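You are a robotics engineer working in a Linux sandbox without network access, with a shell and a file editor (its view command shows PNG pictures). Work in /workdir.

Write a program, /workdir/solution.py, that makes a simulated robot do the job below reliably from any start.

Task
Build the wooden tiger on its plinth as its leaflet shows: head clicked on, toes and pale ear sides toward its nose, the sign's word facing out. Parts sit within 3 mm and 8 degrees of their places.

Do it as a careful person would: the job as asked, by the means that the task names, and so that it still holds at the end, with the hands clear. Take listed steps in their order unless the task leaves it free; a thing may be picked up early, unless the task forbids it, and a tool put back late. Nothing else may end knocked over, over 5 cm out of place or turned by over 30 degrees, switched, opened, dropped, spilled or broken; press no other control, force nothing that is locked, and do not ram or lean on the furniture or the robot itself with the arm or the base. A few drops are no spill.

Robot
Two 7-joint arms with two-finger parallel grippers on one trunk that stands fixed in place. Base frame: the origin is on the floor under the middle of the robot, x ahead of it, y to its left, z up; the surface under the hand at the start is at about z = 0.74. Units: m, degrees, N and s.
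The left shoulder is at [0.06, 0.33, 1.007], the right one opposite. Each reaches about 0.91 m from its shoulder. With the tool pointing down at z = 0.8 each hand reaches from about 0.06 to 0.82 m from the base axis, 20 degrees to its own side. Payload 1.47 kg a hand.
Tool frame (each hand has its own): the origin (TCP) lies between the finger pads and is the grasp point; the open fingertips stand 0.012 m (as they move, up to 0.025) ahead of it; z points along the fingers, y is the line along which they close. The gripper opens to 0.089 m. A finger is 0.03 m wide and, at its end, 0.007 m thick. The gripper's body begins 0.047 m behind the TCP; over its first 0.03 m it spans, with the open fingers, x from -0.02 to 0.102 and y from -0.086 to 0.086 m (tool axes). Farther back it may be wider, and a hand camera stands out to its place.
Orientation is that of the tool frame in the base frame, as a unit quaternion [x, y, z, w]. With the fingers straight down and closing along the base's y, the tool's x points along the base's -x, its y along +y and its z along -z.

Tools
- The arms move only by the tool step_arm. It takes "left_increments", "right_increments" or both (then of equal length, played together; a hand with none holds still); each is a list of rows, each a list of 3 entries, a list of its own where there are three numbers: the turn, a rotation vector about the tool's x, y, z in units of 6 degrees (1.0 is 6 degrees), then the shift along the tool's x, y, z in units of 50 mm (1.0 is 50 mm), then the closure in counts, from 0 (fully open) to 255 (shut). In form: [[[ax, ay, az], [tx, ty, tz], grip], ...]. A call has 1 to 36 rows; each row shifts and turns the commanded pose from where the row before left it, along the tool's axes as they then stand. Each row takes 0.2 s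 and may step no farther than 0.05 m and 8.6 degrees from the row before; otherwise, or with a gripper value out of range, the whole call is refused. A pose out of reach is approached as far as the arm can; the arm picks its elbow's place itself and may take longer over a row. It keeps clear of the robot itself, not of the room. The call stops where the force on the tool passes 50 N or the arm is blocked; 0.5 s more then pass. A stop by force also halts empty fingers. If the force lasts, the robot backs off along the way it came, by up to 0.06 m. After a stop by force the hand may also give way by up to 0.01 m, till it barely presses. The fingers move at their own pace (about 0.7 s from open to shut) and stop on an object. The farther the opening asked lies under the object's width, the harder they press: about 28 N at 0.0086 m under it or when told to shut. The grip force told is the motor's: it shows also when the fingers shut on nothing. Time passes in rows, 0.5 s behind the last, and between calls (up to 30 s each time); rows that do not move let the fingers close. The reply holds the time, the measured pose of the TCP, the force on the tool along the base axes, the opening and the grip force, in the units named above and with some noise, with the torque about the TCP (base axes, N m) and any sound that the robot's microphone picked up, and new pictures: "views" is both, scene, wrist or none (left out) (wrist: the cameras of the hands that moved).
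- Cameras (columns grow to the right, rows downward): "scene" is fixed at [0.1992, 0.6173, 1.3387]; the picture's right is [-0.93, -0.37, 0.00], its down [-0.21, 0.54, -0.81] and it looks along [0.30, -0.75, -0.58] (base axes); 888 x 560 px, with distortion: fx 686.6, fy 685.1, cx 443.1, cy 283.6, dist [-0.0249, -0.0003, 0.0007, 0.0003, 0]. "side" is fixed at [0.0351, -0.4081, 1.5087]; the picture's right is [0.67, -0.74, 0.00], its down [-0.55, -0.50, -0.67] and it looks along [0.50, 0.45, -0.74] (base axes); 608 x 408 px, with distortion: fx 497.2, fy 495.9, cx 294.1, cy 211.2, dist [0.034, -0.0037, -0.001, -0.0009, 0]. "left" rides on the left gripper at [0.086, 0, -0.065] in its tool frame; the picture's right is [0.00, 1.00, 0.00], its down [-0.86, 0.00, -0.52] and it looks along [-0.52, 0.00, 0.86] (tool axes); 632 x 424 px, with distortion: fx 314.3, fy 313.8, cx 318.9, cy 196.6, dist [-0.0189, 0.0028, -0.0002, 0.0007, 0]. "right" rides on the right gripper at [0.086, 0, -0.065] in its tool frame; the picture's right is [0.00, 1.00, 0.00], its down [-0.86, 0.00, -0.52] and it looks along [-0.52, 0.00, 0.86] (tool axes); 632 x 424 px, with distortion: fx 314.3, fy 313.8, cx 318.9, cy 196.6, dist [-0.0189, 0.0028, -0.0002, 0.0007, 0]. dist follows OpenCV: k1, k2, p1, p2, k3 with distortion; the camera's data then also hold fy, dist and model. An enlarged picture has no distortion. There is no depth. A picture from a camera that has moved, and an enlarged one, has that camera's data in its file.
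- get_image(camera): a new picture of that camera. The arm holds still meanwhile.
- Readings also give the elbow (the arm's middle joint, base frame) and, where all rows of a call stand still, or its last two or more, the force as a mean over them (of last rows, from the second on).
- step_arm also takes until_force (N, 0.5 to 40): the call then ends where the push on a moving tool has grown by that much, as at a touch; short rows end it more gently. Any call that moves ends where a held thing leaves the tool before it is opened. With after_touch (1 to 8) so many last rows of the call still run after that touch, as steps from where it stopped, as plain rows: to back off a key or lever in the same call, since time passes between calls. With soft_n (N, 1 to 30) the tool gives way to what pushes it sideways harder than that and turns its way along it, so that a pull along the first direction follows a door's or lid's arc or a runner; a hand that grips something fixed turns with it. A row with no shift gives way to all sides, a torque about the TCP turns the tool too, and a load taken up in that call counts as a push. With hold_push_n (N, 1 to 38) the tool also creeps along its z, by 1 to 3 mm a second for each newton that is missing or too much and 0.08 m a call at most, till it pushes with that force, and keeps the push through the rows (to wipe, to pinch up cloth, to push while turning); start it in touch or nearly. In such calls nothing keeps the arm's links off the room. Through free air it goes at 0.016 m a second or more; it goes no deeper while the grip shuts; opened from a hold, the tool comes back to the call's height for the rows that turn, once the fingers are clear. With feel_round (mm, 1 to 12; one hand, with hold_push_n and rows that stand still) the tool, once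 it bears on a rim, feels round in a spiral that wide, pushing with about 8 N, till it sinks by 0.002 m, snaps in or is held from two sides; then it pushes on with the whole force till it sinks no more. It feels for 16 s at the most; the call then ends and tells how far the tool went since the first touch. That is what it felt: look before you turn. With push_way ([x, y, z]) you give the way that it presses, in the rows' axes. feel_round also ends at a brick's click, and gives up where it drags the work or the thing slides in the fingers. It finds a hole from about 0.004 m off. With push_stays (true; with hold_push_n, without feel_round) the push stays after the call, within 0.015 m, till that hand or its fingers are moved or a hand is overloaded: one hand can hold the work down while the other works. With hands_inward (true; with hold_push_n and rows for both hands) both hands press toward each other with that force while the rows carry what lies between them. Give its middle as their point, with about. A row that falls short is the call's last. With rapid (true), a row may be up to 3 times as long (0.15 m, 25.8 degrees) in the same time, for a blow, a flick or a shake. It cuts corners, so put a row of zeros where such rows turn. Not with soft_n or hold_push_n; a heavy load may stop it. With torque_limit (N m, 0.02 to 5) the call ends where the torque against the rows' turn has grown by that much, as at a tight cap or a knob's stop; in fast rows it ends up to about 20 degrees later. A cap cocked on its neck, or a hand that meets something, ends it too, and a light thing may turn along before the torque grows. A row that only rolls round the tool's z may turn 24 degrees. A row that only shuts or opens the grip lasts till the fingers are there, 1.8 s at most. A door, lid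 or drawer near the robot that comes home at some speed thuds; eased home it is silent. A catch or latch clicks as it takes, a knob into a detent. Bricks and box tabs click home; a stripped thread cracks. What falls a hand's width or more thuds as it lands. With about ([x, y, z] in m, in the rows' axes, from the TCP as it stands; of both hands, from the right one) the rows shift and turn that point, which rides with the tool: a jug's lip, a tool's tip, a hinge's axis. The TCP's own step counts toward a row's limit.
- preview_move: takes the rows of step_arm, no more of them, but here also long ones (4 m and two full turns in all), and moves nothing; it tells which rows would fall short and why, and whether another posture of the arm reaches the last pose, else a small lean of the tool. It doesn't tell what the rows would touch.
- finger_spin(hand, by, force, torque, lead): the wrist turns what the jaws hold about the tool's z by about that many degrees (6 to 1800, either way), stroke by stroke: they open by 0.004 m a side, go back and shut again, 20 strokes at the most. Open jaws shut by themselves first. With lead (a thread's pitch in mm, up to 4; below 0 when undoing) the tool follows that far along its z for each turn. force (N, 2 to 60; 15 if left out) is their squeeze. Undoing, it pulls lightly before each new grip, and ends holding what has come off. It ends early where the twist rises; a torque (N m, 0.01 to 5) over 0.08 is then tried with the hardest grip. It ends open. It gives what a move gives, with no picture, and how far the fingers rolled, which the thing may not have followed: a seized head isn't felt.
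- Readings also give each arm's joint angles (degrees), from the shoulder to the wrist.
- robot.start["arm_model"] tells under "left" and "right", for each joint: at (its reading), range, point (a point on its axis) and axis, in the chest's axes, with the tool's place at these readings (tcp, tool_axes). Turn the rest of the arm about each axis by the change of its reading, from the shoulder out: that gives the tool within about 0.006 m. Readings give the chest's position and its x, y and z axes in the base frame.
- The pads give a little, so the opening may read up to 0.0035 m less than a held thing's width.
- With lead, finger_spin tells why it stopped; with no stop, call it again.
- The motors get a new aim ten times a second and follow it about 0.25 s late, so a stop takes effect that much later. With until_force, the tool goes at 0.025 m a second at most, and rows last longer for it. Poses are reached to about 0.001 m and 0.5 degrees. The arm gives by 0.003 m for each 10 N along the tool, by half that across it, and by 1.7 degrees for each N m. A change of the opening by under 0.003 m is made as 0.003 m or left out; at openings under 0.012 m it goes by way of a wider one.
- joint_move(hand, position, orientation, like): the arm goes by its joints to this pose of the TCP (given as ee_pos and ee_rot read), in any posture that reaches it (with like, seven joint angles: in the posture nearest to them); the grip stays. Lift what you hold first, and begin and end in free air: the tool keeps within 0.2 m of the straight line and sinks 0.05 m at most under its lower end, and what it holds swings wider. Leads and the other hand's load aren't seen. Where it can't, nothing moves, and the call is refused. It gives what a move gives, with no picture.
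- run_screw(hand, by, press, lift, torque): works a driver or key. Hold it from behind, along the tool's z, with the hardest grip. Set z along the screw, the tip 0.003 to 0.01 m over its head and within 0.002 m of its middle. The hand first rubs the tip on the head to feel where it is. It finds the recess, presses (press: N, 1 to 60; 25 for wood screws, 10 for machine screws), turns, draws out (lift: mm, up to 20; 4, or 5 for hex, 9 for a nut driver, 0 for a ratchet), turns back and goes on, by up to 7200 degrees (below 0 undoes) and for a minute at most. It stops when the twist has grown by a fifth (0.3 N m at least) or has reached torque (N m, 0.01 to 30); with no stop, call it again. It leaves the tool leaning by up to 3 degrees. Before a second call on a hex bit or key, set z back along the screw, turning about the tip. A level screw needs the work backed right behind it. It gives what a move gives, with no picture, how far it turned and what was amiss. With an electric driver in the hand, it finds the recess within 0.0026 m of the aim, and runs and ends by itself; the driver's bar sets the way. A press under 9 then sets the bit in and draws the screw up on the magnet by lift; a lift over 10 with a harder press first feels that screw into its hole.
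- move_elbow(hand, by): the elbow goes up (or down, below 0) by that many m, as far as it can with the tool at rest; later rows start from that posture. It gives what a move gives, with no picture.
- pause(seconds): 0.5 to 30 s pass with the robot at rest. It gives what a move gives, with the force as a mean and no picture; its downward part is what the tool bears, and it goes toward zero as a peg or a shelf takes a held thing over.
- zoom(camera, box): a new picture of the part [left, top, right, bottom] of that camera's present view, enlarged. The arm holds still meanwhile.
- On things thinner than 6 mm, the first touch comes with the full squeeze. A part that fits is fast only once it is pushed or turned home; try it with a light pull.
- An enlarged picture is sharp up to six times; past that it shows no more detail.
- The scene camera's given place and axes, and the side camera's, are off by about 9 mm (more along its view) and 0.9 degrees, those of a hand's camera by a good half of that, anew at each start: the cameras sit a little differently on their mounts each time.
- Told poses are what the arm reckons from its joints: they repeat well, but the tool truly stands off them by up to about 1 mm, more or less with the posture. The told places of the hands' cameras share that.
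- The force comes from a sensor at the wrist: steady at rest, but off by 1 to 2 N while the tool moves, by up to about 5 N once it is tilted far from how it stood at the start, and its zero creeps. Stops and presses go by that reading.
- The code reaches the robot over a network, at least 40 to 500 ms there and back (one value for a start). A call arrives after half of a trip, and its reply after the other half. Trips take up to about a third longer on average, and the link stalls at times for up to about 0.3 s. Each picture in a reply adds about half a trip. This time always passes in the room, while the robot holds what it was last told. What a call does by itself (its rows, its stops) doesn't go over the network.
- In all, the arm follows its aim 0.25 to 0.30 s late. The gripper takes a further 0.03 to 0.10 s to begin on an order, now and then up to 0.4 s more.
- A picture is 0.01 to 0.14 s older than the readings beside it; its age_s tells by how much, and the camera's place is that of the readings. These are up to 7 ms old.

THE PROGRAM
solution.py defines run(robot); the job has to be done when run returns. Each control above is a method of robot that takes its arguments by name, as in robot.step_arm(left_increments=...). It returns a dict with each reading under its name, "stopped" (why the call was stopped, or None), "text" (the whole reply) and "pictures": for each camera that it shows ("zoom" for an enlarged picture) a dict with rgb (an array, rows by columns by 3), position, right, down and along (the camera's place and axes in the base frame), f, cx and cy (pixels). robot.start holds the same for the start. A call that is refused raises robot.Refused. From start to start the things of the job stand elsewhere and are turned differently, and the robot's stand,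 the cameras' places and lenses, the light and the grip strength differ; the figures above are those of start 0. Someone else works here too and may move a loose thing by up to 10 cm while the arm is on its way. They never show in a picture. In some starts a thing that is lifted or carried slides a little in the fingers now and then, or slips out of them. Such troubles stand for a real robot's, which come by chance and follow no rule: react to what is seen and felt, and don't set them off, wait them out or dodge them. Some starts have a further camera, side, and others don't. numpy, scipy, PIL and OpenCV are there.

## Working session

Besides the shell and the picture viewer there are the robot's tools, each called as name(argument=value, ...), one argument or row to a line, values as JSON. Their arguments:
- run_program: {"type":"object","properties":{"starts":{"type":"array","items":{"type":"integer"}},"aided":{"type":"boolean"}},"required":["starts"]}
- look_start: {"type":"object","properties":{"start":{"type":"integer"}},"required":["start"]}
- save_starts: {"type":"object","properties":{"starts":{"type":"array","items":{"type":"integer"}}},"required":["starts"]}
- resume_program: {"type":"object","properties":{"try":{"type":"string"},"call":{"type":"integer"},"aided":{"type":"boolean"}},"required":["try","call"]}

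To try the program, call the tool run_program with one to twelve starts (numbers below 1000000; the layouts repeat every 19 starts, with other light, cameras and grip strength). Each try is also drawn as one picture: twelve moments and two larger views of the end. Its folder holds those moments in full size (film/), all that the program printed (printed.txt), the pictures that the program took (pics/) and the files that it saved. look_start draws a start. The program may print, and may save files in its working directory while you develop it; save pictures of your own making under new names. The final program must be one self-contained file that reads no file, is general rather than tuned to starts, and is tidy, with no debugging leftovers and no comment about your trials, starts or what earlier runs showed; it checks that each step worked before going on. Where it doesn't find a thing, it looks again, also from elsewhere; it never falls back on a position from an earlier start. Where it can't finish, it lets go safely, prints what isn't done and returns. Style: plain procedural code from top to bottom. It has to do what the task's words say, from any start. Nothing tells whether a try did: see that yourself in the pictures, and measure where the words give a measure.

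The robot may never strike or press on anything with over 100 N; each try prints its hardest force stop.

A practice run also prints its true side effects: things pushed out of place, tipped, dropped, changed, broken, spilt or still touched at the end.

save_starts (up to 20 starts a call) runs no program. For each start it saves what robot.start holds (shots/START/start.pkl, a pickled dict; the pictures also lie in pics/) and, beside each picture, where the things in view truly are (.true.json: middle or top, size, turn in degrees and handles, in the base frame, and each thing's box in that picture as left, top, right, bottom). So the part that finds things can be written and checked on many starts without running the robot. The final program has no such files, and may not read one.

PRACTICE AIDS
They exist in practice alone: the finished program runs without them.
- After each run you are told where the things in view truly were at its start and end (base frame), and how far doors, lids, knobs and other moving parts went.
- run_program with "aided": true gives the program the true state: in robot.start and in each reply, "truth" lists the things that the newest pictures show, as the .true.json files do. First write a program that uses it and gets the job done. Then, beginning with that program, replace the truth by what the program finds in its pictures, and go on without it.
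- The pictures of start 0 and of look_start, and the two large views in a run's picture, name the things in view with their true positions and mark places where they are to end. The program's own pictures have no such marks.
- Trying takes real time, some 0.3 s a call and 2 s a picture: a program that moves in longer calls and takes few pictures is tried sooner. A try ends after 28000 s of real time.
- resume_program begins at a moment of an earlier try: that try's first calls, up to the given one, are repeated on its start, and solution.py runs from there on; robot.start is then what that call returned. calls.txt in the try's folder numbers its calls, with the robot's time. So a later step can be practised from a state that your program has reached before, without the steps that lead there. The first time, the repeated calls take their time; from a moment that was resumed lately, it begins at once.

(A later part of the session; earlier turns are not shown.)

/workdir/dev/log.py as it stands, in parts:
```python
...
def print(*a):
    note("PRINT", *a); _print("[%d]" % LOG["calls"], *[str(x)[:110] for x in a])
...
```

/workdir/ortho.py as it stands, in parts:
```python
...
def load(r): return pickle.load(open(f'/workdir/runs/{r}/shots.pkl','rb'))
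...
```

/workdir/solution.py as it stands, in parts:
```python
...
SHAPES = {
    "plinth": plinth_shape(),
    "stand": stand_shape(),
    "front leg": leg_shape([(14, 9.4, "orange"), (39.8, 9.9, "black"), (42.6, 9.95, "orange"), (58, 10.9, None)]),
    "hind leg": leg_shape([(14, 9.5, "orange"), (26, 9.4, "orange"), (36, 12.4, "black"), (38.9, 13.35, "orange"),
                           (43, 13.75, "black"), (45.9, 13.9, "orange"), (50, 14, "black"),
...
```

run_program(
  starts=[153,154,155,156,157,158],
)

```text
start 153: the program ran to its end; ended at 711 s after 437 calls; force stops 0; side effects: none; picture: runs/031_start153/film.png
truly, at the start (base frame, m): tiger plinth middle [0.408, 0.161, 0.751], turned -91.0 degrees; front leg middle [0.544, 0.434, 0.774], turned -105.0 degrees; front leg middle [0.302, 0.246, 0.774], turned -134.0 degrees; hind leg middle [0.524, 0.157, 0.774], turned -159.0 degrees; hind leg middle [0.309, 0.347, 0.774], turned -139.0 degrees; tiger body middle [0.442, 0.358, 0.779], turned -126.0 degrees; neck ruff middle [0.545, 0.051, 0.747], turned 14.0 degrees; tiger ear middle [0.452, -0.02, 0.763], turned -87.0 degrees; tiger ear middle [0.455, -0.07, 0.763], turned -87.0 degrees; tiger tail middle [0.334, -0.117, 0.747], turned 174.0 degrees; name sign middle [0.403, -0.078, 0.761], turned -87.0 degrees; tiger head middle [0.255, 0.011, 0.763], turned 16.0 degrees; long rose stem middle [0.505, -0.238, 0.832], turned -90.0 degrees; short rose stem middle [0.445, -0.24, 0.812], turned -90.0 degrees; leaf sprig middle [0.385, -0.24, 0.795], turned -90.0 degrees; leaf sprig middle [0.325, -0.24, 0.795], turned -90.0 degrees
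truly, at the end (base frame, m): tiger plinth middle [0.408, 0.161, 0.751], turned -91.0 degrees; front leg middle [0.442, 0.216, 0.788], turned -91.0 degrees; front leg middle [0.407, 0.217, 0.788], turned -91.0 degrees; hind leg middle [0.44, 0.119, 0.788], turned -91.0 degrees; hind leg middle [0.406, 0.12, 0.788], turned -91.0 degrees; tiger body middle [0.424, 0.16, 0.851], turned -91.0 degrees; neck ruff middle [0.425, 0.208, 0.871], turned 112.0 degrees; tiger ear middle [0.44, 0.203, 0.931], turned -89.0 degrees; tiger ear middle [0.409, 0.204, 0.931], turned -91.0 degrees; tiger tail middle [0.423, 0.094, 0.896], turned -91.0 degrees; name sign middle [0.369, 0.161, 0.771], turned -91.0 degrees; tiger head middle [0.425, 0.215, 0.902], turned -90.0 degrees; moss block middle [0.285, -0.49, 0.758], turned -90.0 degrees; leaf sprig middle [0.385, -0.3, 0.795], turned -90.0 degrees; long planter middle [0.41, -0.49, 0.771], turned -90.0 degrees; short rose stem middle [0.445, -0.3, 0.812], turned -90.0 degrees
The tiger is built.

start 154: the program ran to its end; ended at 906 s after 490 calls; force stops 0; side effects: none; picture: runs/031_start154/film.png
truly, at the start (base frame, m): tiger plinth middle [0.555, 0.077, 0.751], turned 173.0 degrees; front leg middle [0.359, 0.111, 0.774], turned -32.0 degrees; front leg middle [0.372, 0.227, 0.774], turned 92.0 degrees; hind leg middle [0.499, 0.245, 0.774], turned 177.0 degrees; hind leg middle [0.491, 0.321, 0.774], turned 53.0 degrees; tiger body middle [0.602, 0.288, 0.779], turned -117.0 degrees; neck ruff middle [0.699, -0.224, 0.747], turned -154.0 degrees; tiger ear middle [0.59, -0.1, 0.763], turned -90.0 degrees; tiger ear middle [0.59, -0.15, 0.763], turned -90.0 degrees; tiger tail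 middle [0.644, -0.054, 0.748], turned 129.0 degrees; name sign middle [0.537, -0.155, 0.761], turned -90.0 degrees; tiger head middle [0.445, -0.066, 0.763], turned 58.0 degrees; leaf sprig middle [0.425, -0.34, 0.795], turned -90.0 degrees; leaf sprig middle [0.485, -0.34, 0.795], turned -90.0 degrees; short rose stem middle [0.545, -0.34, 0.812], turned -90.0 degrees; parts stand middle [0.565, -0.155, 0.748], turned -90.0 degrees
truly, at the end (base frame, m): tiger plinth middle [0.555, 0.077, 0.751], turned 173.0 degrees; front leg middle [0.611, 0.072, 0.788], turned 173.0 degrees; front leg middle [0.607, 0.038, 0.788], turned 173.0 degrees; hind leg middle [0.515, 0.084, 0.788], turned 172.0 degrees; hind leg middle [0.511, 0.05, 0.788], turned 173.0 degrees; tiger body middle [0.554, 0.062, 0.851], turned 173.0 degrees; neck ruff middle [0.602, 0.057, 0.871], turned 42.0 degrees; tiger ear middle [0.599, 0.072, 0.931], turned 174.0 degrees; tiger ear middle [0.596, 0.041, 0.931], turned 173.0 degrees; tiger tail middle [0.489, 0.069, 0.896], turned 173.0 degrees; name sign middle [0.56, 0.117, 0.771], turned 173.0 degrees; tiger head middle [0.609, 0.055, 0.902], turned 173.0 degrees; leaf sprig middle [0.425, -0.34, 0.795], turned -90.0 degrees; leaf sprig middle [0.485, -0.4, 0.795], turned -90.0 degrees; moss block middle [0.385, -0.59, 0.758], turned -90.0 degrees; leaf sprig middle [0.485, -0.34, 0.795], turned -90.0 degrees
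Taking stock, since the front leg slipped out of the fingers.
The tiger is built.

start 155: the program ran to its end; ended at 681 s after 423 calls; force stops 0; side effects: none; picture: runs/031_start155/film.png
truly, at the start (base frame, m): tiger plinth middle [0.389, 0.003, 0.751], turned -87.0 degrees; front leg middle [0.349, 0.153, 0.774], turned -153.0 degrees; front leg middle [0.426, 0.198, 0.774], turned 143.0 degrees; hind leg middle [0.286, 0.025, 0.774], turned -172.0 degrees; hind leg middle [0.435, 0.268, 0.774], turned 23.0 degrees; tiger body middle [0.561, 0.168, 0.779], turned 80.0 degrees; neck ruff middle [0.545, -0.063, 0.747], turned 138.0 degrees; tiger ear middle [0.516, -0.166, 0.763], turned -73.0 degrees; tiger ear middle [0.53, -0.214, 0.763], turned -73.0 degrees; tiger tail middle [0.527, 0.04, 0.747], turned -50.0 degrees; name sign middle [0.481, -0.234, 0.761], turned -73.0 degrees; tiger head middle [0.318, -0.258, 0.763], turned -73.0 degrees; long rose stem middle [0.506, -0.388, 0.832], turned -90.0 degrees; parts stand middle [0.508, -0.226, 0.748], turned -73.0 degrees; short rose stem middle [0.445, -0.39, 0.812], turned -90.0 degrees; leaf sprig middle [0.385, -0.39, 0.795], turned -90.0 degrees
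truly, at the end (base frame, m): tiger plinth middle [0.389, 0.003, 0.751], turned -87.0 degrees; front leg middle [0.385, 0.059, 0.788], turned -87.0 degrees; front leg middle [0.419, 0.061, 0.788], turned -87.0 degrees; hind leg middle [0.424, -0.037, 0.788], turned -87.0 degrees; hind leg middle [0.39, -0.038, 0.788], turned -87.0 degrees; tiger body middle [0.405, 0.004, 0.851], turned -87.0 degrees; neck ruff middle [0.403, 0.053, 0.871], turned 102.0 degrees; tiger ear middle [0.388, 0.047, 0.931], turned -85.0 degrees; tiger ear middle [0.419, 0.048, 0.931], turned -86.0 degrees; tiger tail middle [0.409, -0.062, 0.896], turned -88.0 degrees; name sign middle [0.35, 0.001, 0.771], turned -88.0 degrees; tiger head middle [0.403, 0.059, 0.902], turned -87.0 degrees; leaf sprig middle [0.325, -0.39, 0.795], turned -90.0 degrees; leaf sprig middle [0.385, -0.45, 0.795], turned -90.0 degrees; leaf sprig middle [0.385, -0.39, 0.795], turned -90.0 degrees; short rose stem middle [0.445, -0.45, 0.812], turned -90.0 degrees
Taking stock, since the ear is not where it was.
The tiger is built.

start 156: the program ran to its end; ended at 717 s after 410 calls; force stops 0; side effects: none; picture: runs/031_start156/film.png
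truly, at the start (base frame, m): tiger plinth middle [0.422, 0.103, 0.751], turned 92.0 degrees; front leg middle [0.345, 0.344, 0.774], turned 59.0 degrees; front leg middle [0.249, 0.344, 0.774], turned 158.0 degrees; hind leg middle [0.283, 0.264, 0.774], turned 169.0 degrees; hind leg middle [0.469, 0.28, 0.774], turned 141.0 degrees; tiger body middle [0.608, 0.292, 0.779], turned 127.0 degrees; neck ruff middle [0.272, -0.169, 0.747], turned -140.0 degrees; tiger ear middle [0.501, -0.06, 0.763], turned -88.0 degrees; tiger ear middle [0.503, -0.11, 0.763], turned -88.0 degrees; tiger tail middle [0.36, -0.053, 0.747], turned -95.0 degrees; name sign middle [0.45, -0.117, 0.761], turned -88.0 degrees; tiger head middle [0.277, 0.167, 0.763], turned -141.0 degrees; parts stand middle [0.478, -0.116, 0.748], turned -88.0 degrees; long rose stem middle [0.505, -0.339, 0.832], turned -90.0 degrees; short rose stem middle [0.445, -0.34, 0.812], turned -90.0 degrees; leaf sprig middle [0.385, -0.34, 0.795], turned -90.0 degrees
truly, at the end (base frame, m): tiger plinth middle [0.422, 0.103, 0.751], turned 92.0 degrees; front leg middle [0.393, 0.047, 0.788], turned 92.0 degrees; front leg middle [0.427, 0.048, 0.788], turned 92.0 degrees; hind leg middle [0.423, 0.145, 0.788], turned 92.0 degrees; hind leg middle [0.389, 0.143, 0.788], turned 92.0 degrees; tiger body middle [0.408, 0.103, 0.851], turned 92.0 degrees; neck ruff middle [0.411, 0.055, 0.871], turned 113.0 degrees; tiger ear middle [0.426, 0.06, 0.931], turned 92.0 degrees; tiger ear middle [0.395, 0.058, 0.931], turned 93.0 degrees; tiger tail middle [0.406, 0.169, 0.896], turned 92.0 degrees; name sign middle [0.462, 0.105, 0.771], turned 92.0 degrees; tiger head middle [0.41, 0.048, 0.902], turned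 92.0 degrees; leaf sprig middle [0.385, -0.4, 0.795], turned -90.0 degrees; leaf sprig middle [0.325, -0.34, 0.795], turned -90.0 degrees; short rose stem middle [0.445, -0.4, 0.812], turned -90.0 degrees; leaf sprig middle [0.385, -0.34, 0.795], turned -90.0 degrees
truly, parts that move: light switch rocker turns from -7 (shut) to 7 (open) degrees: 7 at the start, 7 to 7 on the way, 7 at the end
The tiger is built.

start 157: the program ran to its end; ended at 713 s after 409 calls; force stops 0; side effects: none; picture: runs/031_start157/film.png
truly, at the start (base frame, m): tiger plinth middle [0.422, 0.146, 0.751], turned -89.0 degrees; front leg middle [0.267, -0.003, 0.774], turned 178.0 degrees; front leg middle [0.293, 0.398, 0.774], turned -124.0 degrees; hind leg middle [0.389, 0.353, 0.774], turned -69.0 degrees; hind leg middle [0.293, 0.265, 0.774], turned -165.0 degrees; tiger body middle [0.494, 0.349, 0.779], turned 107.0 degrees; neck ruff middle [0.543, 0.157, 0.747], turned -2.0 degrees; tiger ear middle [0.477, -0.09, 0.763], turned -120.0 degrees; tiger ear middle [0.452, -0.133, 0.763], turned -120.0 degrees; tiger tail middle [0.546, 0.027, 0.747], turned 6.0 degrees; name sign middle [0.404, -0.111, 0.761], turned -120.0 degrees; tiger head middle [0.286, 0.165, 0.763], turned -99.0 degrees; parts stand middle [0.428, -0.125, 0.748], turned -120.0 degrees; long rose stem middle [0.505, -0.289, 0.832], turned -90.0 degrees; short rose stem middle [0.445, -0.29, 0.812], turned -90.0 degrees; leaf sprig middle [0.385, -0.29, 0.795], turned -90.0 degrees
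truly, at the end (base frame, m): tiger plinth middle [0.422, 0.147, 0.751], turned -89.0 degrees; front leg middle [0.454, 0.204, 0.788], turned -89.0 degrees; front leg middle [0.42, 0.203, 0.788], turned -89.0 degrees; hind leg middle [0.455, 0.106, 0.788], turned -89.0 degrees; hind leg middle [0.421, 0.106, 0.788], turned -89.0 degrees; tiger body middle [0.438, 0.148, 0.851], turned -90.0 degrees; neck ruff middle [0.438, 0.195, 0.871], turned -67.0 degrees; tiger ear middle [0.422, 0.192, 0.931], turned -90.0 degrees; tiger ear middle [0.454, 0.192, 0.931], turned -89.0 degrees; tiger tail middle [0.439, 0.084, 0.896], turned -90.0 degrees; name sign middle [0.382, 0.147, 0.771], turned -89.0 degrees; tiger head middle [0.438, 0.203, 0.902], turned -90.0 degrees; leaf sprig middle [0.385, -0.35, 0.795], turned -90.0 degrees; moss block middle [0.285, -0.54, 0.758], turned -90.0 degrees; leaf sprig middle [0.325, -0.29, 0.795], turned -90.0 degrees; short rose stem middle [0.445, -0.35, 0.812], turned -90.0 degrees
The tiger is built.

start 158: the program ran to its end; ended at 698 s after 387 calls; force stops 0; side effects: none; picture: runs/031_start158/film.png
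truly, at the start (base frame, m): tiger plinth middle [0.488, 0.037, 0.751], turned 0.0 degrees; front leg middle [0.276, 0.328, 0.774], turned 129.0 degrees; front leg middle [0.405, 0.335, 0.774], turned 162.0 degrees; hind leg middle [0.461, 0.212, 0.774], turned -39.0 degrees; hind leg middle [0.284, 0.262, 0.774], turned 14.0 degrees; tiger body middle [0.579, 0.337, 0.779], turned -170.0 degrees; neck ruff middle [0.33, 0.118, 0.747], turned -30.0 degrees; tiger ear middle [0.525, -0.123, 0.763], turned -77.0 degrees; tiger ear middle [0.536, -0.172, 0.763], turned -77.0 degrees; tiger tail middle [0.34, -0.009, 0.748], turned -151.0 degrees; name sign middle [0.486, -0.189, 0.761], turned -77.0 degrees; tiger head middle [0.346, -0.228, 0.763], turned 146.0 degrees; parts stand middle [0.513, -0.182, 0.748], turned -77.0 degrees; long rose stem middle [0.505, -0.338, 0.832], turned -90.0 degrees; short rose stem middle [0.445, -0.34, 0.812], turned -90.0 degrees; leaf sprig middle [0.385, -0.34, 0.795], turned -90.0 degrees
truly, at the end (base frame, m): tiger plinth middle [0.488, 0.037, 0.751], turned 0.0 degrees; front leg middle [0.433, 0.035, 0.788], turned 0.0 degrees; front leg middle [0.433, 0.069, 0.788], turned 0.0 degrees; hind leg middle [0.53, 0.069, 0.788], turned 0.0 degrees; hind leg middle [0.53, 0.035, 0.788], turned 0.0 degrees; tiger body middle [0.49, 0.052, 0.851], turned 0.0 degrees; neck ruff middle [0.441, 0.052, 0.871], turned -156.0 degrees; tiger ear middle [0.446, 0.037, 0.931], turned 0.0 degrees; tiger ear middle [0.446, 0.067, 0.931], turned 0.0 degrees; tiger tail middle [0.556, 0.052, 0.896], turned 0.0 degrees; name sign middle [0.488, -0.003, 0.771], turned -1.0 degrees; tiger head middle [0.435, 0.052, 0.902], turned -1.0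 degrees; leaf sprig middle [0.385, -0.4, 0.795], turned -90.0 degrees; leaf sprig middle [0.325, -0.34, 0.795], turned -90.0 degrees; short rose stem middle [0.445, -0.4, 0.812], turned -90.0 degrees; leaf sprig middle [0.385, -0.34, 0.795], turned -90.0 degrees
truly, parts that move: light switch rocker turns from -7 (shut) to 7 (open) degrees: 7 at the start, 7 to 7 on the way, 7 at the end
The tiger is built.
```

```bash
cd /workdir; export OMP_NUM_THREADS=1 OPENBLAS_NUM_THREADS=1; cp solution.py keep/solution_body04.py; cat > /tmp/m3.py <<'EOF'
exec(open('/workdir/dev/env.py').read())
import re,glob
rows=[]
for f in sorted(sum([glob.glob(f'/workdir/runs/{a}_start*/log.txt') for a in sys.argv[1:]],[])):
    L=open(f).read();r=f.split('/')[-2]
    d=pickle.load(open(f'/workdir/runs/{r}/log.pkl','rb'));S=d['state']['parts'];R=[p for p in S if p['kind']=='plinth'][0]['pose'][:3,:3]
    m=list(re.finditer(r'pushed tail \((.*?)\)\((.*?)\)',L))[-1];M=list(re.finditer(r'MOUNTED 9 tail \((.*?)\)\((.*?)\)',L))[-1]
    g=list(re.finditer(r'take (\w+) tail (\(.*?\)) slant (\d+)',L))[-1]
    e=np.array(m[1].split(),float)@R;a=np.array(M[1].split()+M[2].split(),float)
    rows.append((a[4],'%s push x %.1f z %.1f | seen x %.1f z %.1f tilt %.1f | %s'%(r[4:],e[0],e[2],a[0],a[2],a[4],g[2]),e[0]))
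for x in sorted(rows)[::2]: print(x[1])
print(np.corrcoef([x[0] for x in rows],[x[2] for x in rows])[0,1])
s=SHAPES['tail'];V=np.array([ConvexHull(b['points']).volume for b in s]);C=np.array([b['points'].mean(0) for b in s]);print('COM',V@C/V.sum()*1e3)
EOF
python /tmp/m3.py 02[0-5] 030
```

```text
start20 push x -0.8 z 0.1 | seen x -0.5 z 0.1 tilt 0.2 | (17 0 81)
start28 push x -0.2 z 0.3 | seen x -0.1 z -0.2 tilt 0.3 | (17 0 81)
start24 push x -0.8 z -0.5 | seen x -0.4 z 0.0 tilt 0.4 | (17 0 81)
start113 push x 0.4 z -0.1 | seen x 0.5 z 1.5 tilt 0.5 | (17 0 81)
start121 push x 0.3 z 1.7 | seen x 0.6 z 2.1 tilt 0.8 | (17 0 81)
start127 push x -0.1 z 0.8 | seen x 0.6 z 1.5 tilt 0.9 | (17 0 81)
start102 push x 0.4 z 0.4 | seen x 1.4 z 1.4 tilt 1.1 | (17 0 81)
start107 push x 0.3 z 1.7 | seen x 0.3 z 1.8 tilt 1.2 | (17 0 81)
start115 push x -0.4 z 0.4 | seen x 0.6 z 0.9 tilt 2.0 | (17 0 81)
start110 push x -0.7 z -1.0 | seen x 2.5 z 1.7 tilt 2.2 | (17 0 81)
start111 push x -0.3 z 0.4 | seen x 1.0 z 0.7 tilt 2.3 | (17 0 81)
start121 push x 0.3 z 1.6 | seen x 1.6 z 1.3 tilt 2.5 | (17 0 81)
start150 push x -0.1 z 0.2 | seen x 1.2 z 0.9 tilt 2.5 | (17 0 81)
start109 push x -0.3 z 0.2 | seen x 0.9 z 1.4 tilt 2.6 | (17 0 81)
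start123 push x 0.4 z 0.6 | seen x 1.5 z 1.3 tilt 2.6 | (17 0 81)
start108 push x 0.1 z 1.3 | seen x 2.4 z 1.4 tilt 2.7 | (17 0 81)
start116 push x -0.1 z 1.0 | seen x 1.4 z 1.5 tilt 2.7 | (17 0 81)
start123 push x 0.3 z 0.4 | seen x 1.4 z 1.4 tilt 2.7 | (17 0 81)
start30 push x 0.1 z 0.7 | seen x 1.2 z 1.5 tilt 2.7 | (17 0 81)
start117 push x 0.2 z 0.9 | seen x 1.1 z 1.2 tilt 2.8 | (17 0 81)
start125 push x -0.3 z 0.4 | seen x 1.1 z 1.5 tilt 2.8 | (17 0 81)
start21 push x 0.3 z 0.9 | seen x 0.7 z 2.0 tilt 2.8 | (17 0 81)
start101 push x 0.2 z 1.2 | seen x 1.7 z 1.3 tilt 3.0 | (17 0 81)
start32 push x -0.0 z 0.3 | seen x 2.2 z 1.3 tilt 3.0 | (17 0 81)
start117 push x 0.7 z 1.4 | seen x 2.6 z 1.0 tilt 3.4 | (17 0 81)
start50 push x 0.4 z 0.7 | seen x 2.5 z 1.2 tilt 3.4 | (17 0 81)
start22 push x 0.4 z 1.0 | seen x 2.5 z 1.2 tilt 3.5 | (17 0 81)
0.47690998076619767
COM [ 7.98  0.   44.19]
```

```bash
cd /workdir; ls; ls dev keep; wc -l solution.py; cmp solution.py keep/solution_body04.py && echo same
```

```text
dev
keep
mk.sh
ortho.py
pics
runs
sheet.py
shots
show.py
solution.py
start0
truth.py
dev:
ba.py
base0.py
cal1.py
cal2.py
cal3.py
cal4.py
cal5.py
cal6.py
drop.py
dropdata.py
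e1.py
ed.py
env.py
ex1.py
ex2.py
ex3.py
ex4.py
log.py
models_par.py
p0_head.py
p1_shapes.py
p2_hand.py
p3_fit.py
p4_arm.py
p5_look.py
p6_find.py
p6_search.py
p7_plan.py
p8_build.py
slip.py
t1.py
t_cal.py
t_cal2.py
t_carry.py
t_clutter.py
t_find.py
t_hand.py
t_id.py
t_mem.py
t_nb.py
t_new.py
t_off.py
t_plan.py
t_rest.py
t_s2.py
t_s3.py
t_s4.py
t_search.py
t_sign.py
t_slot.py
t_strange.py
t_suit.py
t_swing.py
t_swing2.py
t_swing3.py
t_swing4.py
t_tap.py
taps.py
tools.py
v.py

keep:
cal3.pkl
cal4.pkl
dev_ctx1
dev_ctx2
dev_ctx3
dev_ctx4
dev_ctx5
dev_ctx5b
dev_ctx6
dev_ctx7
dev_ctx8
mounts.pkl
solution_19of19.py
solution_body04.py
surv.pkl
tight.pkl
2235 solution.py
same
```

```bash
cd /workdir; cat /tmp/chk.py; cat /tmp/m3.py; cat mk.sh
```

```text
exec(open('/workdir/dev/env.py').read())
# order: plinth, 2 front, 2 hind, body, ruff, 2 ears, tail, sign, head (x y yaw)
D='''128 543 181 -84 535 236 -84 569 240 -84 580 143 -84 546 140 -84 559 182 -84 554 231 0 539 224 -83 570 228 -83 566 116 -84 502 176 -84 553 237 -84
129 531 64 -40 509 125 -40 487 98 -40 583 62 -40 561 36 -40 540 76 -40 504 107 0 497 93 -40 517 116 -39 590 35 -40 506 33 -40 498 112 -40
130 509 85 -1 454 83 -1 454 118 -1 552 116 -1 551 81 -1 511 99 -1 463 100 0 467 115 -1 466 84 -1 576 97 -2 509 45 -1 456 100 -1
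131 495 60 -90 528 116 -90 494 116 -91 493 19 -89 528 19 -90 511 60 -90 511 108 0 527 105 -90 496 105 -89 512 -6 -90 455 60 -90 511 115 -90
132 363 79 -58 331 126 -58 360 144 -58 413 62 -58 383 44 -57 375 88 -58 350 128 0 339 117 -56 365 134 -57 411 32 -58 329 59 -58 346 135 -58
133 556 67 -177 613 72 -177 615 38 -177 516 67 -177 518 33 -177 558 51 -176 607 54 0 603 39 -175 601 70 -176 493 47 -176 554 107 -176 613 55 -176
134 408 161 -91 442 217 -91 408 218 -91 441 120 -91 406 121 -91 425 162 -91 426 211 0 441 205 -91 410 206 -90 424 96 -90 368 162 -90 425 217 -91
135 555 77 173 607 38 173 611 72 173 515 84 173 511 49 173 555 62 173 603 55 0 600 72 173 597 41 174 489 69 173 560 116 174 609 55 173
136 389 3 -87 385 59 -87 419 61 -87 424 -36 -87 389 -38 -87 405 5 -88 403 52 0 419 49 -86 388 49 -87 408 -61 -88 350 1 -87 403 60 -87
137 422 103 92 392 45 92 427 47 92 422 144 92 388 142 92 408 101 92 410 53 0 425 58 93 394 56 92 405 165 92 461 104 92 410 46 93
138 423 147 -89 455 203 -89 421 203 -89 456 106 -89 421 106 -89 439 147 -90 438 196 0 423 191 -89 454 191 -87 439 81 -90 382 146 -89 438 202 -89
139 488 37 0 433 35 0 433 70 -1 530 69 -1 530 34 0 489 51 -1 442 52 0 445 68 0 445 36 0 554 51 -2 488 -2 0 434 52 0
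140 368 -71 86 367 -127 86 332 -125 86 374 -30 86 340 -28 86 354 -70 86 350 -118 0 335 -113 86 366 -115 86 358 -6 87 408 -73 86 350 -125 86
141 412 130 -84 439 188 -84 405 186 -85 449 92 -84 415 89 -84 428 132 -84 423 180 0 439 177 -84 409 173 -83 435 67 -84 373 126 -84 423 186 -84
142 439 13 -90 437 69 -90 471 69 -90 437 -28 -90 471 -28 -90 455 14 -90 455 62 0 440 58 -88 470 58 -89 455 -52 -91 398 12 -90 455 69 -90
143 531 8 117 559 -41 117 529 -56 117 515 45 118 484 30 117 519 1 117 541 -41 0 525 -45 117 554 -31 118 489 59 118 567 26 118 544 -48 117
144 477 68 -159 541 59 -159 529 91 -159 451 23 -159 438 55 -159 483 55 -158 529 73 0 530 57 -158 519 85 -157 422 30 -159 463 105 -159 535 75 -158
145 464 14 121 495 -32 121 465 -50 121 445 51 121 416 33 121 452 7 121 477 -33 0 488 -23 122 461 -39 122 419 62 121 499 35 121 480 -40 121
146 371 107 -45 355 170 -45 331 146 -45 423 100 -45 399 76 -46 382 117 -46 348 152 0 363 160 -44 340 138 -44 427 70 -46 342 79 -46 343 157 -46'''
K=['front leg']*2+['hind leg']*2+['body','ruff','ear','ear','tail','sign','head']
P={'plinth':np.zeros(3)};nom={}
for kind,host,place,_ in STEPS:
    p=P[host]+place;P[kind]=p;nom.setdefault(kind,[]).append((p+bounds(kind).mean(0)*1e3)[:2])
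print({k:np.round(v,1).tolist() for k,v in nom.items()})
rel={}
for l in D.split('\n'):
    a=np.array(l.split(),float);r=a[1:].reshape(-1,3);R=about(Z,r[0,2])[:2,:2];e=[];g=[]
    for k,x in zip(K,r[1:]):
        q=(x[:2]-r[0,:2])@R;d=min((q-n for n in nom[k]),key=np.linalg.norm);rel.setdefault(k,[]).append(d);e.append(np.linalg.norm(d));g.append(0 if k=='ruff' else abs(wrap(x[2]-r[0,2])))
    print(int(a[0]),'max %.1f mm (%s), %d deg'%(max(e),K[np.argmax(e)],max(g)))
for k,v in rel.items(): print(k,np.mean(v,0).round(1),np.std(v,0).round(1))
exec(open('/workdir/dev/env.py').read())
import re,glob
rows=[]
for f in sorted(sum([glob.glob(f'/workdir/runs/{a}_start*/log.txt') for a in sys.argv[1:]],[])):
    L=open(f).read();r=f.split('/')[-2]
    d=pickle.load(open(f'/workdir/runs/{r}/log.pkl','rb'));S=d['state']['parts'];R=[p for p in S if p['kind']=='plinth'][0]['pose'][:3,:3]
    m=list(re.finditer(r'pushed tail \((.*?)\)\((.*?)\)',L))[-1];M=list(re.finditer(r'MOUNTED 9 tail \((.*?)\)\((.*?)\)',L))[-1]
    g=list(re.finditer(r'take (\w+) tail (\(.*?\)) slant (\d+)',L))[-1]
    e=np.array(m[1].split(),float)@R;a=np.array(M[1].split()+M[2].split(),float)
    rows.append((a[4],'%s push x %.1f z %.1f | seen x %.1f z %.1f tilt %.1f | %s'%(r[4:],e[0],e[2],a[0],a[2],a[4],g[2]),e[0]))
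for x in sorted(rows)[::2]: print(x[1])
print(np.corrcoef([x[0] for x in rows],[x[2] for x in rows])[0,1])
s=SHAPES['tail'];V=np.array([ConvexHull(b['points']).volume for b in s]);C=np.array([b['points'].mean(0) for b in s]);print('COM',V@C/V.sum()*1e3)
#!/bin/bash
cd /workdir; cat dev/p[0-9]_*.py > solution.py; for f in "$@"; do cat dev/$f.py >> solution.py; done; python -c "import ast;ast.parse(open('solution.py').read())"; wc -l solution.py
```

```bash
cd /workdir; cat dev/p8_build.py
```

```text
# ---------------------------------------------------------------- handling

def look_in_hand(hand, reach):
    """Measure how the held part sits in the fingers, where it may have slid or swung.

    Tells whether it is as the picture shows, as far as other parts let it be seen.
    """
    load = state["load"][hand]
    kind, T = load["part"]["kind"], tool(hand) @ load["held"]
    view = snap(hand, np.r_[outline_of(kind, T), outline_of(kind, shifted(T, -reach * Z))])
    others, down = fingers_in(view) + neighbours(kind, T), -view["tool"][2, :3] * (1, 0, 1)
    if support(view, SHAPES[kind], T, others)[1] < 0.3 * support(view, SHAPES[kind], T, fingers_in(view))[1]:
        return True
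    stiffness, pads = prior((0.003, 0.0005, 0.003), (1.5, 5, 4)), (fingertip(load["width"]) - 0.006) * Z

    def fitted(start, within=0.001):
        held = fit(SHAPES[kind], [(view, view["tool"], others)], start, stiffness, within)
        return held, *support(view, SHAPES[kind], view["tool"] @ held, others)
    stayed, moved = fitted(load["held"]), [fitted(load["held"], reach)]
    if max(stayed[1], moved[0][1]) < SURE_FIT:
        moved += [fitted(nudged(load["held"], np.r_[drop * down, np.radians(angle) * Y], pads), reach)
                  for angle, drop in grid((0, -15, 15, -35, 35), (0, 0.008))[1:]]
    held, share, _ = max((found for found in moved if found[1] > stayed[1] + 0.03), key=merit, default=stayed)
    if kind == "sign":
        held, share, _ = fitted(inverse(view["tool"]) @ by_its_word(view, view["tool"] @ held, others))
    if share < (0.42 if kind == "ruff" else 0.55):
        return False
    load["held"] = held
    return True


def take(hand, part, grasp, way, others=()):
    """Close the fingers on a part, coming at it against the direction way and steering by pictures."""
    kind, views = part["kind"], []
    set_fingers(hand, grasp["opening"])
    outside = shifted(part["pose"] @ grasp["tool"], way * STAND_OFF)
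    travel(hand, outside)
    try:
        for reach, least in ((0.006, 0.5 if kind in ("ear", "sign") else GOOD_FIT), (0.002, 0.45)):
            views.append(snap(hand, outline_of(kind, part["pose"])))
            part["pose"] = measure(part, views, reach, least, sink=0.004 if others else 0.0015, others=others)
            G = part["pose"] @ grasp["tool"]
            G = shifted(G, max(0, 0.0015 - clearance(finger_shape(grasp["width"]), G, np.zeros((0, 3)))) * Z)
            if len(views) == 1:
                outside = shifted(G, way * STAND_OFF)
                slide(hand, shifted(G, way * 0.045))
            met = apart(tool(hand), G)[0] > 0.0008 and slide(hand, G, 0.005, touch=True, until_force=7)["stopped"]
            if apart(tool(hand), G)[0] > (0.003 if met else 0.006):
                raise Mishap(f"the fingers met something on their way to the {kind}")
        held = inverse(tool(hand)) @ part["pose"]
        gap = set_fingers(hand, 0)
        if not -0.0055 < gap - grasp["width"] < 0.003:
            raise Mishap(f"the fingers did not close on the {kind} as they should")
    except Mishap:
        grasp["cost"] += 1
        set_fingers(hand, grasp["opening"])
        slide(hand, outside, 0.02)
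        raise
    held = shifted(held, -(held @ grasp["tool"])[1, 3] * Y)
    state["load"][hand] = {"part": part, "held": held, "width": gap, "opening": grasp["opening"], "misses": 0}
    part["pose"] = None


def let_go(hand, way):
    """Open the fingers and back off along a direction."""
    load, state["load"][hand] = state["load"][hand], None
    set_fingers(hand, load["opening"])
    slide(hand, shifted(tool(hand), way * STAND_OFF), 0.02)


def measure_left(hand, part, reach, **options):
    """Note the pose of a part that a hand has let go of, from where the hand is if the part shows from there."""
    kind, T = part["kind"], part["pose"]
    hidden = shown(planned_view(hand, tool(hand)), kind, T, neighbours(kind, T, part)) < 0.3
    view = hidden and look_at(kind, T, part) or snap(hand, outline_of(kind, T))
    part["pose"] = measure(part, [view], reach, **options)


def lower_and_let_go(hand):
    """Leave the held part on whatever lies under it."""
    slide(hand, shifted(tool(hand), (state["table"] - tool(hand)[2, 3]) * Z), 0.005, touch=True, until_force=4)
    let_go(hand, Z)


def present_grasp(hand):
    load = state["load"][hand]
    return {"tool": inverse(load["held"]), "width": load["width"], "opening": load["opening"], "clean": True}


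def set_aside(hand):
    """Put the held part down on a free piece of the table."""
    load = state["load"][hand]
    part = load["part"]
    T = plan_setting_down(hand, present_grasp(hand), part["kind"])
    if T is None:
        raise Mishap(f"there is no free place for the {part['kind']}")
    park(other(hand))
    carry(hand, shifted(T, 0.04 * Z) @ inverse(load["held"]))
    if look_in_hand(hand, 0.005):
        slide(hand, shifted(T, 0.025 * Z) @ inverse(load["held"]), 0.01)
    slide(hand, shifted(T, -0.01 * Z) @ inverse(load["held"]), 0.0015, touch=True, until_force=4)
    part["pose"] = T
    let_go(hand, Z)
    measure_left(hand, part, 0.006)


def pass_over(giver, goal):
    """Pass the held part to the other hand, in a grasp that suits its goal. Tells whether there was a way to."""
    taker, load = other(giver), state["load"][giver]
    part = load["part"]
    for _ in range(3):
        plan = plan_passing(part["kind"], [(0, (giver, present_grasp(giver)))], goal)
        if plan is None:
            return False
        *_, grasp, T = plan
        planned = load["held"]
        park(taker)
        carry(giver, T @ inverse(planned))
        if not look_in_hand(giver, 0.005):
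            return False
        if passing_cost(part["kind"], present_grasp(giver), grasp) < np.inf and apart(planned, load["held"])[1] < 10:
            break
    part["pose"] = tool(giver) @ load["held"]
    try:
        take(taker, part, grasp, -(part["pose"] @ grasp["tool"])[:3, 2],
             [(body, tool(giver)) for body in PALM + finger_shape(load["width"])])
    finally:
        part["pose"] = None
    let_go(giver, -tool(giver)[:3, 2])
    return True


# ---------------------------------------------------------------- building

# Where to tap for a hole that is not quite at its measured place, in two rounds: close round it, then farther out.
TAPS = (ring(0.0008, 0)[[0, 12, 4, 16, 8, 20]], ring(0.0015, 0)[1::2])


def goal_of(step):
    _, host, place, _ = STEPS[step]
    return part_called(host)["pose"] @ pose(np.array(place) / 1000)


def built(step):
    return next((part for part in state["parts"] if part["step"] == step), None)


def in_place(step, T):
    """Whether a part is in its place, allowing for the error of a single look. An unclicked head stands proud."""
    middle = bounds(STEPS[step][0]).mean(0)
    off = apply(T, middle) - apply(goal_of(step), middle)
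    angle = lean(T[:3, 2]) if step == RUFF else apart(T, goal_of(step))[1]
    return np.linalg.norm(off[:2]) < 0.0045 and abs(off[2]) < 0.003 and angle < 7


def suits(hand, step):
    """Whether a hand can put its part in place as it holds it now."""
    grasp, goal = present_grasp(hand), goal_of(step)
    return slant(grasp, goal) < 52 and station(STEPS[step][0], goal, spare=0.005)(hand, grasp) < np.inf


def sighting_place(hand, G, host):
    """A tool pose near G from which the held part hides little of the part that is to take it."""
    kind, points = host["kind"], thinned(obstacles())
    others, near = neighbours(kind, host["pose"], host), posture(hand, G)
    options = []
    for shift in grid((-0.12, -0.08, -0.04, 0, 0.04), (-0.12, -0.06, 0, 0.06, 0.12), (0.01, 0.04, 0.07)):
        stance = shifted(G, about(Z, heading(G[:3, 0])) @ shift)
        seen = shown(planned_view(hand, stance), kind, host["pose"], others)
        options.append((2 * np.linalg.norm(shift) - np.sqrt(seen), stance))

    def further(stance):
        angles = posture(hand, stance, near)
        return np.inf if angles is None else 60 * max(0, 0.02 - swing_clearance(hand, angles, angles, points))
    return next((stance for _, stance in cheapest(options, further)), G)


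def settle(hand, T):
    """Move the held part to a pose, and on till its foot stands truly there."""
    held = state["load"][hand]["held"]
    for _ in range(4):
        slide(hand, T @ inverse(held), 0.003)
        if np.linalg.norm(((tool(hand) @ held) - T)[:2, 3]) < 0.00025:
            break


def press(hand, force):
    """Push straight down up to a force, which the arm meets with about a millimetre of give for each newton."""
    return slide(hand, shifted(tool(hand), -(0.001 * force + 0.002) * Z), 0.001, touch=True, until_force=force)


def correct_depth(hand, excess):
    """Note that the held part hangs lower than it seemed to. Pictures err along the camera's line of sight."""
    load = state["load"][hand]
    T = tool(hand) @ load["held"]
    sight = sight_line(planned_view(hand, tool(hand)), T[:3, 3])
    way = np.r_[sight[:2] / max(sight[2], np.linalg.norm(sight[:2])), 1]
    load["held"] = inverse(tool(hand)) @ shifted(T, -excess * way)


def push_home(hand, step, taps):
    """Lower the held part into its place, tapping round for it where it lands on the rim. Tells whether it went in."""
    goal, load, depth = goal_of(step), state["load"][hand], STEPS[step][3] / 1000
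    inside = depth - (0.0017 if step == HEAD else 0.0035)

    def height():
        return (tool(hand) @ load["held"] - goal)[2, 3]

    def tap(offset, top):
        aim = goal @ pose(offset)
        settle(hand, shifted(aim, (top + 0.002) * Z))
        slide(hand, shifted(aim, -0.003 * Z) @ inverse(load["held"]), 0.0007, touch=True, until_force=4)
    tap(0 * Z, depth)
    if depth + 0.0018 < height() < depth + 0.009:
        correct_depth(hand, height() - depth - 0.0007)
        tap(0 * Z, height())
    for offset in taps:
        if height() > inside:
            tap(offset, max(height(), depth))
    if step != HEAD and 0.001 < height() < inside:
        press(hand, 8)
    return height() < (inside if step == HEAD else 0.003)


def click_head(hand, force):
    """Press the head on with the shut fingertips, since it would slide in a grip. Tells whether it clicked."""
    head = part_called("head")
    across = head["pose"][:3, :3] @ X * np.sign(tool(hand)[:3, 0] @ head["pose"][:3, 0])
    top = apply(head["pose"], (0, 0, bounds("head")[1, 2] + fingertip(0)))
    G = pose(top, downward(heading(across)))
    travel(hand, shifted(G, 0.05 * Z))
    set_fingers(hand, 0)
    slide(hand, shifted(G, 0.006 * Z), 0.01)
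    slide(hand, shifted(G, -0.006 * Z), 0.001, touch=True, until_force=4)
    replies = [press(hand, force), slide(hand, shifted(G, 0.06 * Z), 0.01)]
    set_fingers(hand, OPEN)
    return any("snap" in str(reply.get("heard")) for reply in replies)


def mount(hand, step):
    """Put the held part in its place, and see that it sits there."""
    kind, host_kind, _, depth = STEPS[step]
    load, host, views = state["load"][hand], part_called(host_kind), []
    part = load["part"]

    def over(height):
        return shifted(goal_of(step), (depth / 1000 + height) * Z) @ inverse(load["held"])
    park(other(hand))
    carry(hand, sighting_place(hand, over(0.02), host))
    for reach in (0.006, 0.003):
        if not look_in_hand(hand, reach) or not suits(hand, step):
            load["misses"] += 1
            return
        views.insert(0, snap(hand, outline_of(host_kind, host["pose"])))
        set_pose(host, measure(host, views, reach, 0.5, tilt=0.5))
        if len(views) == 1:
            travel(hand, over(0.012))
    if not push_home(hand, step, TAPS[load["misses"] % 2]):
        load["misses"] += 1
        slide(hand, over(0.02), 0.005)
        return
    if step == HEAD:
        press(hand, 11)
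    part["pose"], clicked = goal_of(step), False
    let_go(hand, Z)
    for force in (26, 38) if step == HEAD else ():
        if not clicked:
            measure_left(hand, part, 0.008, sink=0.008)
            clicked = click_head(hand, force)
            part["pose"] = goal_of(step)
    measure_left(hand, part, 0.004, sink=0.003)
    if not clicked and not in_place(step, part["pose"]):
        raise Mishap(f"the {kind} does not sit in its place")
    part["step"] = step
    set_pose(part, part["pose"])


def loose():
    return [part for part in located() if part["step"] is None and part["kind"] not in BASES]


def litter():
    """The loose parts that have fallen onto the plinth, the topmost first."""
    plinth, found = part_called("plinth")["pose"], []
    for part in loose() if plinth is not None else ():
        local = apply(inverse(plinth) @ part["pose"], SKINS[part["kind"]])
        if (np.abs(local[:, :2]) < bounds("plinth")[1, :2]).all(1).any():
            found.append(part)
    return sorted(found, key=lambda part: -middle_of(part["kind"], part["pose"])[2])


def blocked(step):
    """Whether a fallen part lies where a step's part has to go."""
    return any(clearance(SHAPES[STEPS[step][0]], shifted(goal_of(step), lift * Z), outline) < 0.004
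               for outline in [apply(part["pose"], SKINS[part["kind"]]) for part in litter()] for lift in (0, 0.03))


def fetch(step):
    """Pick up the part for a step, but first whatever has fallen onto the plinth."""
    kind = None if step is None else STEPS[step][0]
    for parts in [[part] for part in litter()] + [[part for part in loose() if part["kind"] == kind]]:
        plans = [(plan, part) for part in parts
                 if (plan := plan_transfer(part, goal_of(step) if part["kind"] == kind else None))]
        if plans:
            (_, hand, grasp), part = min(plans, key=lambda pair: pair[0][0])
            park(other(hand))
            take(hand, part, grasp, Z)
            slide(hand, shifted(tool(hand), 0.02 * Z), 0.01)
            return
    raise Mishap(f"there is no way to take up the {kind or 'fallen part'}")


def holder():
    return next((hand for hand in HANDS if state["load"][hand]), None)


def advance(step):
    """Do the next thing that a step needs, or with no step, clear the plinth."""
    hand = holder()
    load = state["load"].get(hand)
    if load is None:
        fetch(step)
    elif step is None or load["part"]["kind"] != STEPS[step][0] or load["misses"] > 3 or blocked(step):
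        set_aside(hand)
    elif suits(hand, step):
        mount(hand, step)
    elif not (look_in_hand(hand, 0.005) and pass_over(hand, goal_of(step))):
        set_aside(hand)


def confirm(part):
    """Look whether a part is still where it was and faces the same way. Forget its place if it has gone."""
    kind = part["kind"]
    view = None if part["pose"] is None else look_at(kind, part["pose"], part)
    if view is not None:
        near = measure(part, [view], 0.005, 0, sink=0.002)
        T, share, _ = best_twin(kind, near, view, part, 1.15)
        if share < GOOD_FIT or part["step"] is not None and not sits(part["step"], T):
            part["step"] = None
        set_pose(part, T if share >= GOOD_FIT else None)


def sits(step, T):
    """Whether a part is on the tiger, as far as a look from afar can tell."""
    distance, angle = apart(T, built(step)["pose"], bounds(STEPS[step][0]).mean(0))
    return distance < 0.007 and (step == RUFF or angle < 9)


def inspect():
    """Look over the tiger, but for the parts that later ones hold down."""
    for step in reversed(range(len(STEPS))):
        if built(step) and not (step in LEGS and built(BODY) or step in (BODY, RUFF) and built(HEAD)):
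            confirm(built(step))


def adopt():
    """Count the loose parts that are found sitting in their places as put on."""
    for step, (kind, host, *_) in enumerate(STEPS):
        if not built(step) and not missing(["plinth"]) and (host == "plinth" or part_called(host)["step"] is not None):
            for part in located():
                if part["kind"] == kind and part["step"] is None and in_place(step, part["pose"]):
                    part["step"] = step
                    set_pose(part, part["pose"])


def find_base(base, volumes):
    """Find the plinth or the stand. If it shows nowhere, it is still in its place, under something that fell."""
    last = base["pose"]
    confirm(base)
    find_standing([[base["kind"]]], volumes)
    if base["pose"] is None:
        set_pose(base, last)


def take_stock():
    """Find out where every part is, and look again from elsewhere for those that are missing."""
    for hand in 2 * HANDS:
        if tool(hand)[2, 3] < 0.99:
            slide(hand, raised(tool(hand), 1.0), touch=True)
    for variant in range(3):
        views = survey(variant)
        state["calibrated"] = state["calibrated"] or set_up_cameras(views)
        if not state["calibrated"]:
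            continue
        map_clutter(views)
        volumes = colour_volumes(views)
        for kind in BASES:
            find_base(part_called(kind), volumes)
        if variant == 0:
            for part in loose():
                confirm(part)
            inspect()
        find_in_stand()
        if "background" in state and missing():
            find_fallen(views, volumes)
        find_standing(SEARCH_ORDER, volumes)
        map_clutter(views)
        if "background" not in state:
            state["background"] = strange_volume(views)
        if not missing():
            break
    adopt()


def next_step():
    """The first step that is still to do and has its part at hand, or None. The head and all under it come first."""
    for step, (kind, *_) in enumerate(STEPS):
        if not built(step):
            unused = [part for part in state["parts"] if part["kind"] == kind and part["step"] is None]
            if len(unused) > len(missing([kind])) and not missing(["plinth"]):
                return step
            if step <= HEAD:
                break
    return None


def begin(robot):
    start = robot.start
    state.clear()
    state.update(
        robot=robot, readings=dict(start), table=0.74, clutter=np.zeros((0, 3)), calibrated=False, mishaps=0,
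        chest=pose(start["chest position"], np.transpose(start["chest axes"])),
        arm={hand: {key: np.array(value, float) for key, value in start["arm_model"][hand].items()} for hand in HANDS},
        camera=dict.fromkeys(HANDS, CAMERA), offset=dict.fromkeys(HANDS, np.eye(4)), opening=dict.fromkeys(HANDS, OPEN),
        counts=dict.fromkeys(HANDS, 0), load=dict.fromkeys(HANDS),
        parts=[{"kind": kind, "pose": None, "step": None} for kind in BASES + tuple(step[0] for step in STEPS)])
    state["lens"] = {hand: make_view(hand, start["pictures"][hand]) for hand in HANDS}


def finish():
    """Put down what the hands still hold, take them clear and say what is not done."""
    for hand, action in itertools.product(HANDS, (set_aside, lower_and_let_go, park)):
        try:
            if state["load"][hand] or action is park:
                action(hand)
        except Mishap as what:
            print(f"At the end, {what}.")
    undone = [STEPS[step][0] for step in range(len(STEPS)) if not built(step)]
    print(f"Not put on: {', '.join(undone)}." if undone else "The tiger is built.")


def run(robot):
    begin(robot)
    unsure = True
    for _ in range(120):
        try:
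            if unsure:
                take_stock()
                unsure = False
            if next_step() is None and not litter() and not holder():
                break
            advance(next_step())
            if next_step() is None and not holder():
                inspect()
                unsure = bool(missing())
        except Mishap as what:
            print(f"Taking stock, since {what}.")
            unsure, state["mishaps"] = True, state["mishaps"] + 1
            if state["mishaps"] > 12:
                break
    finish()
```

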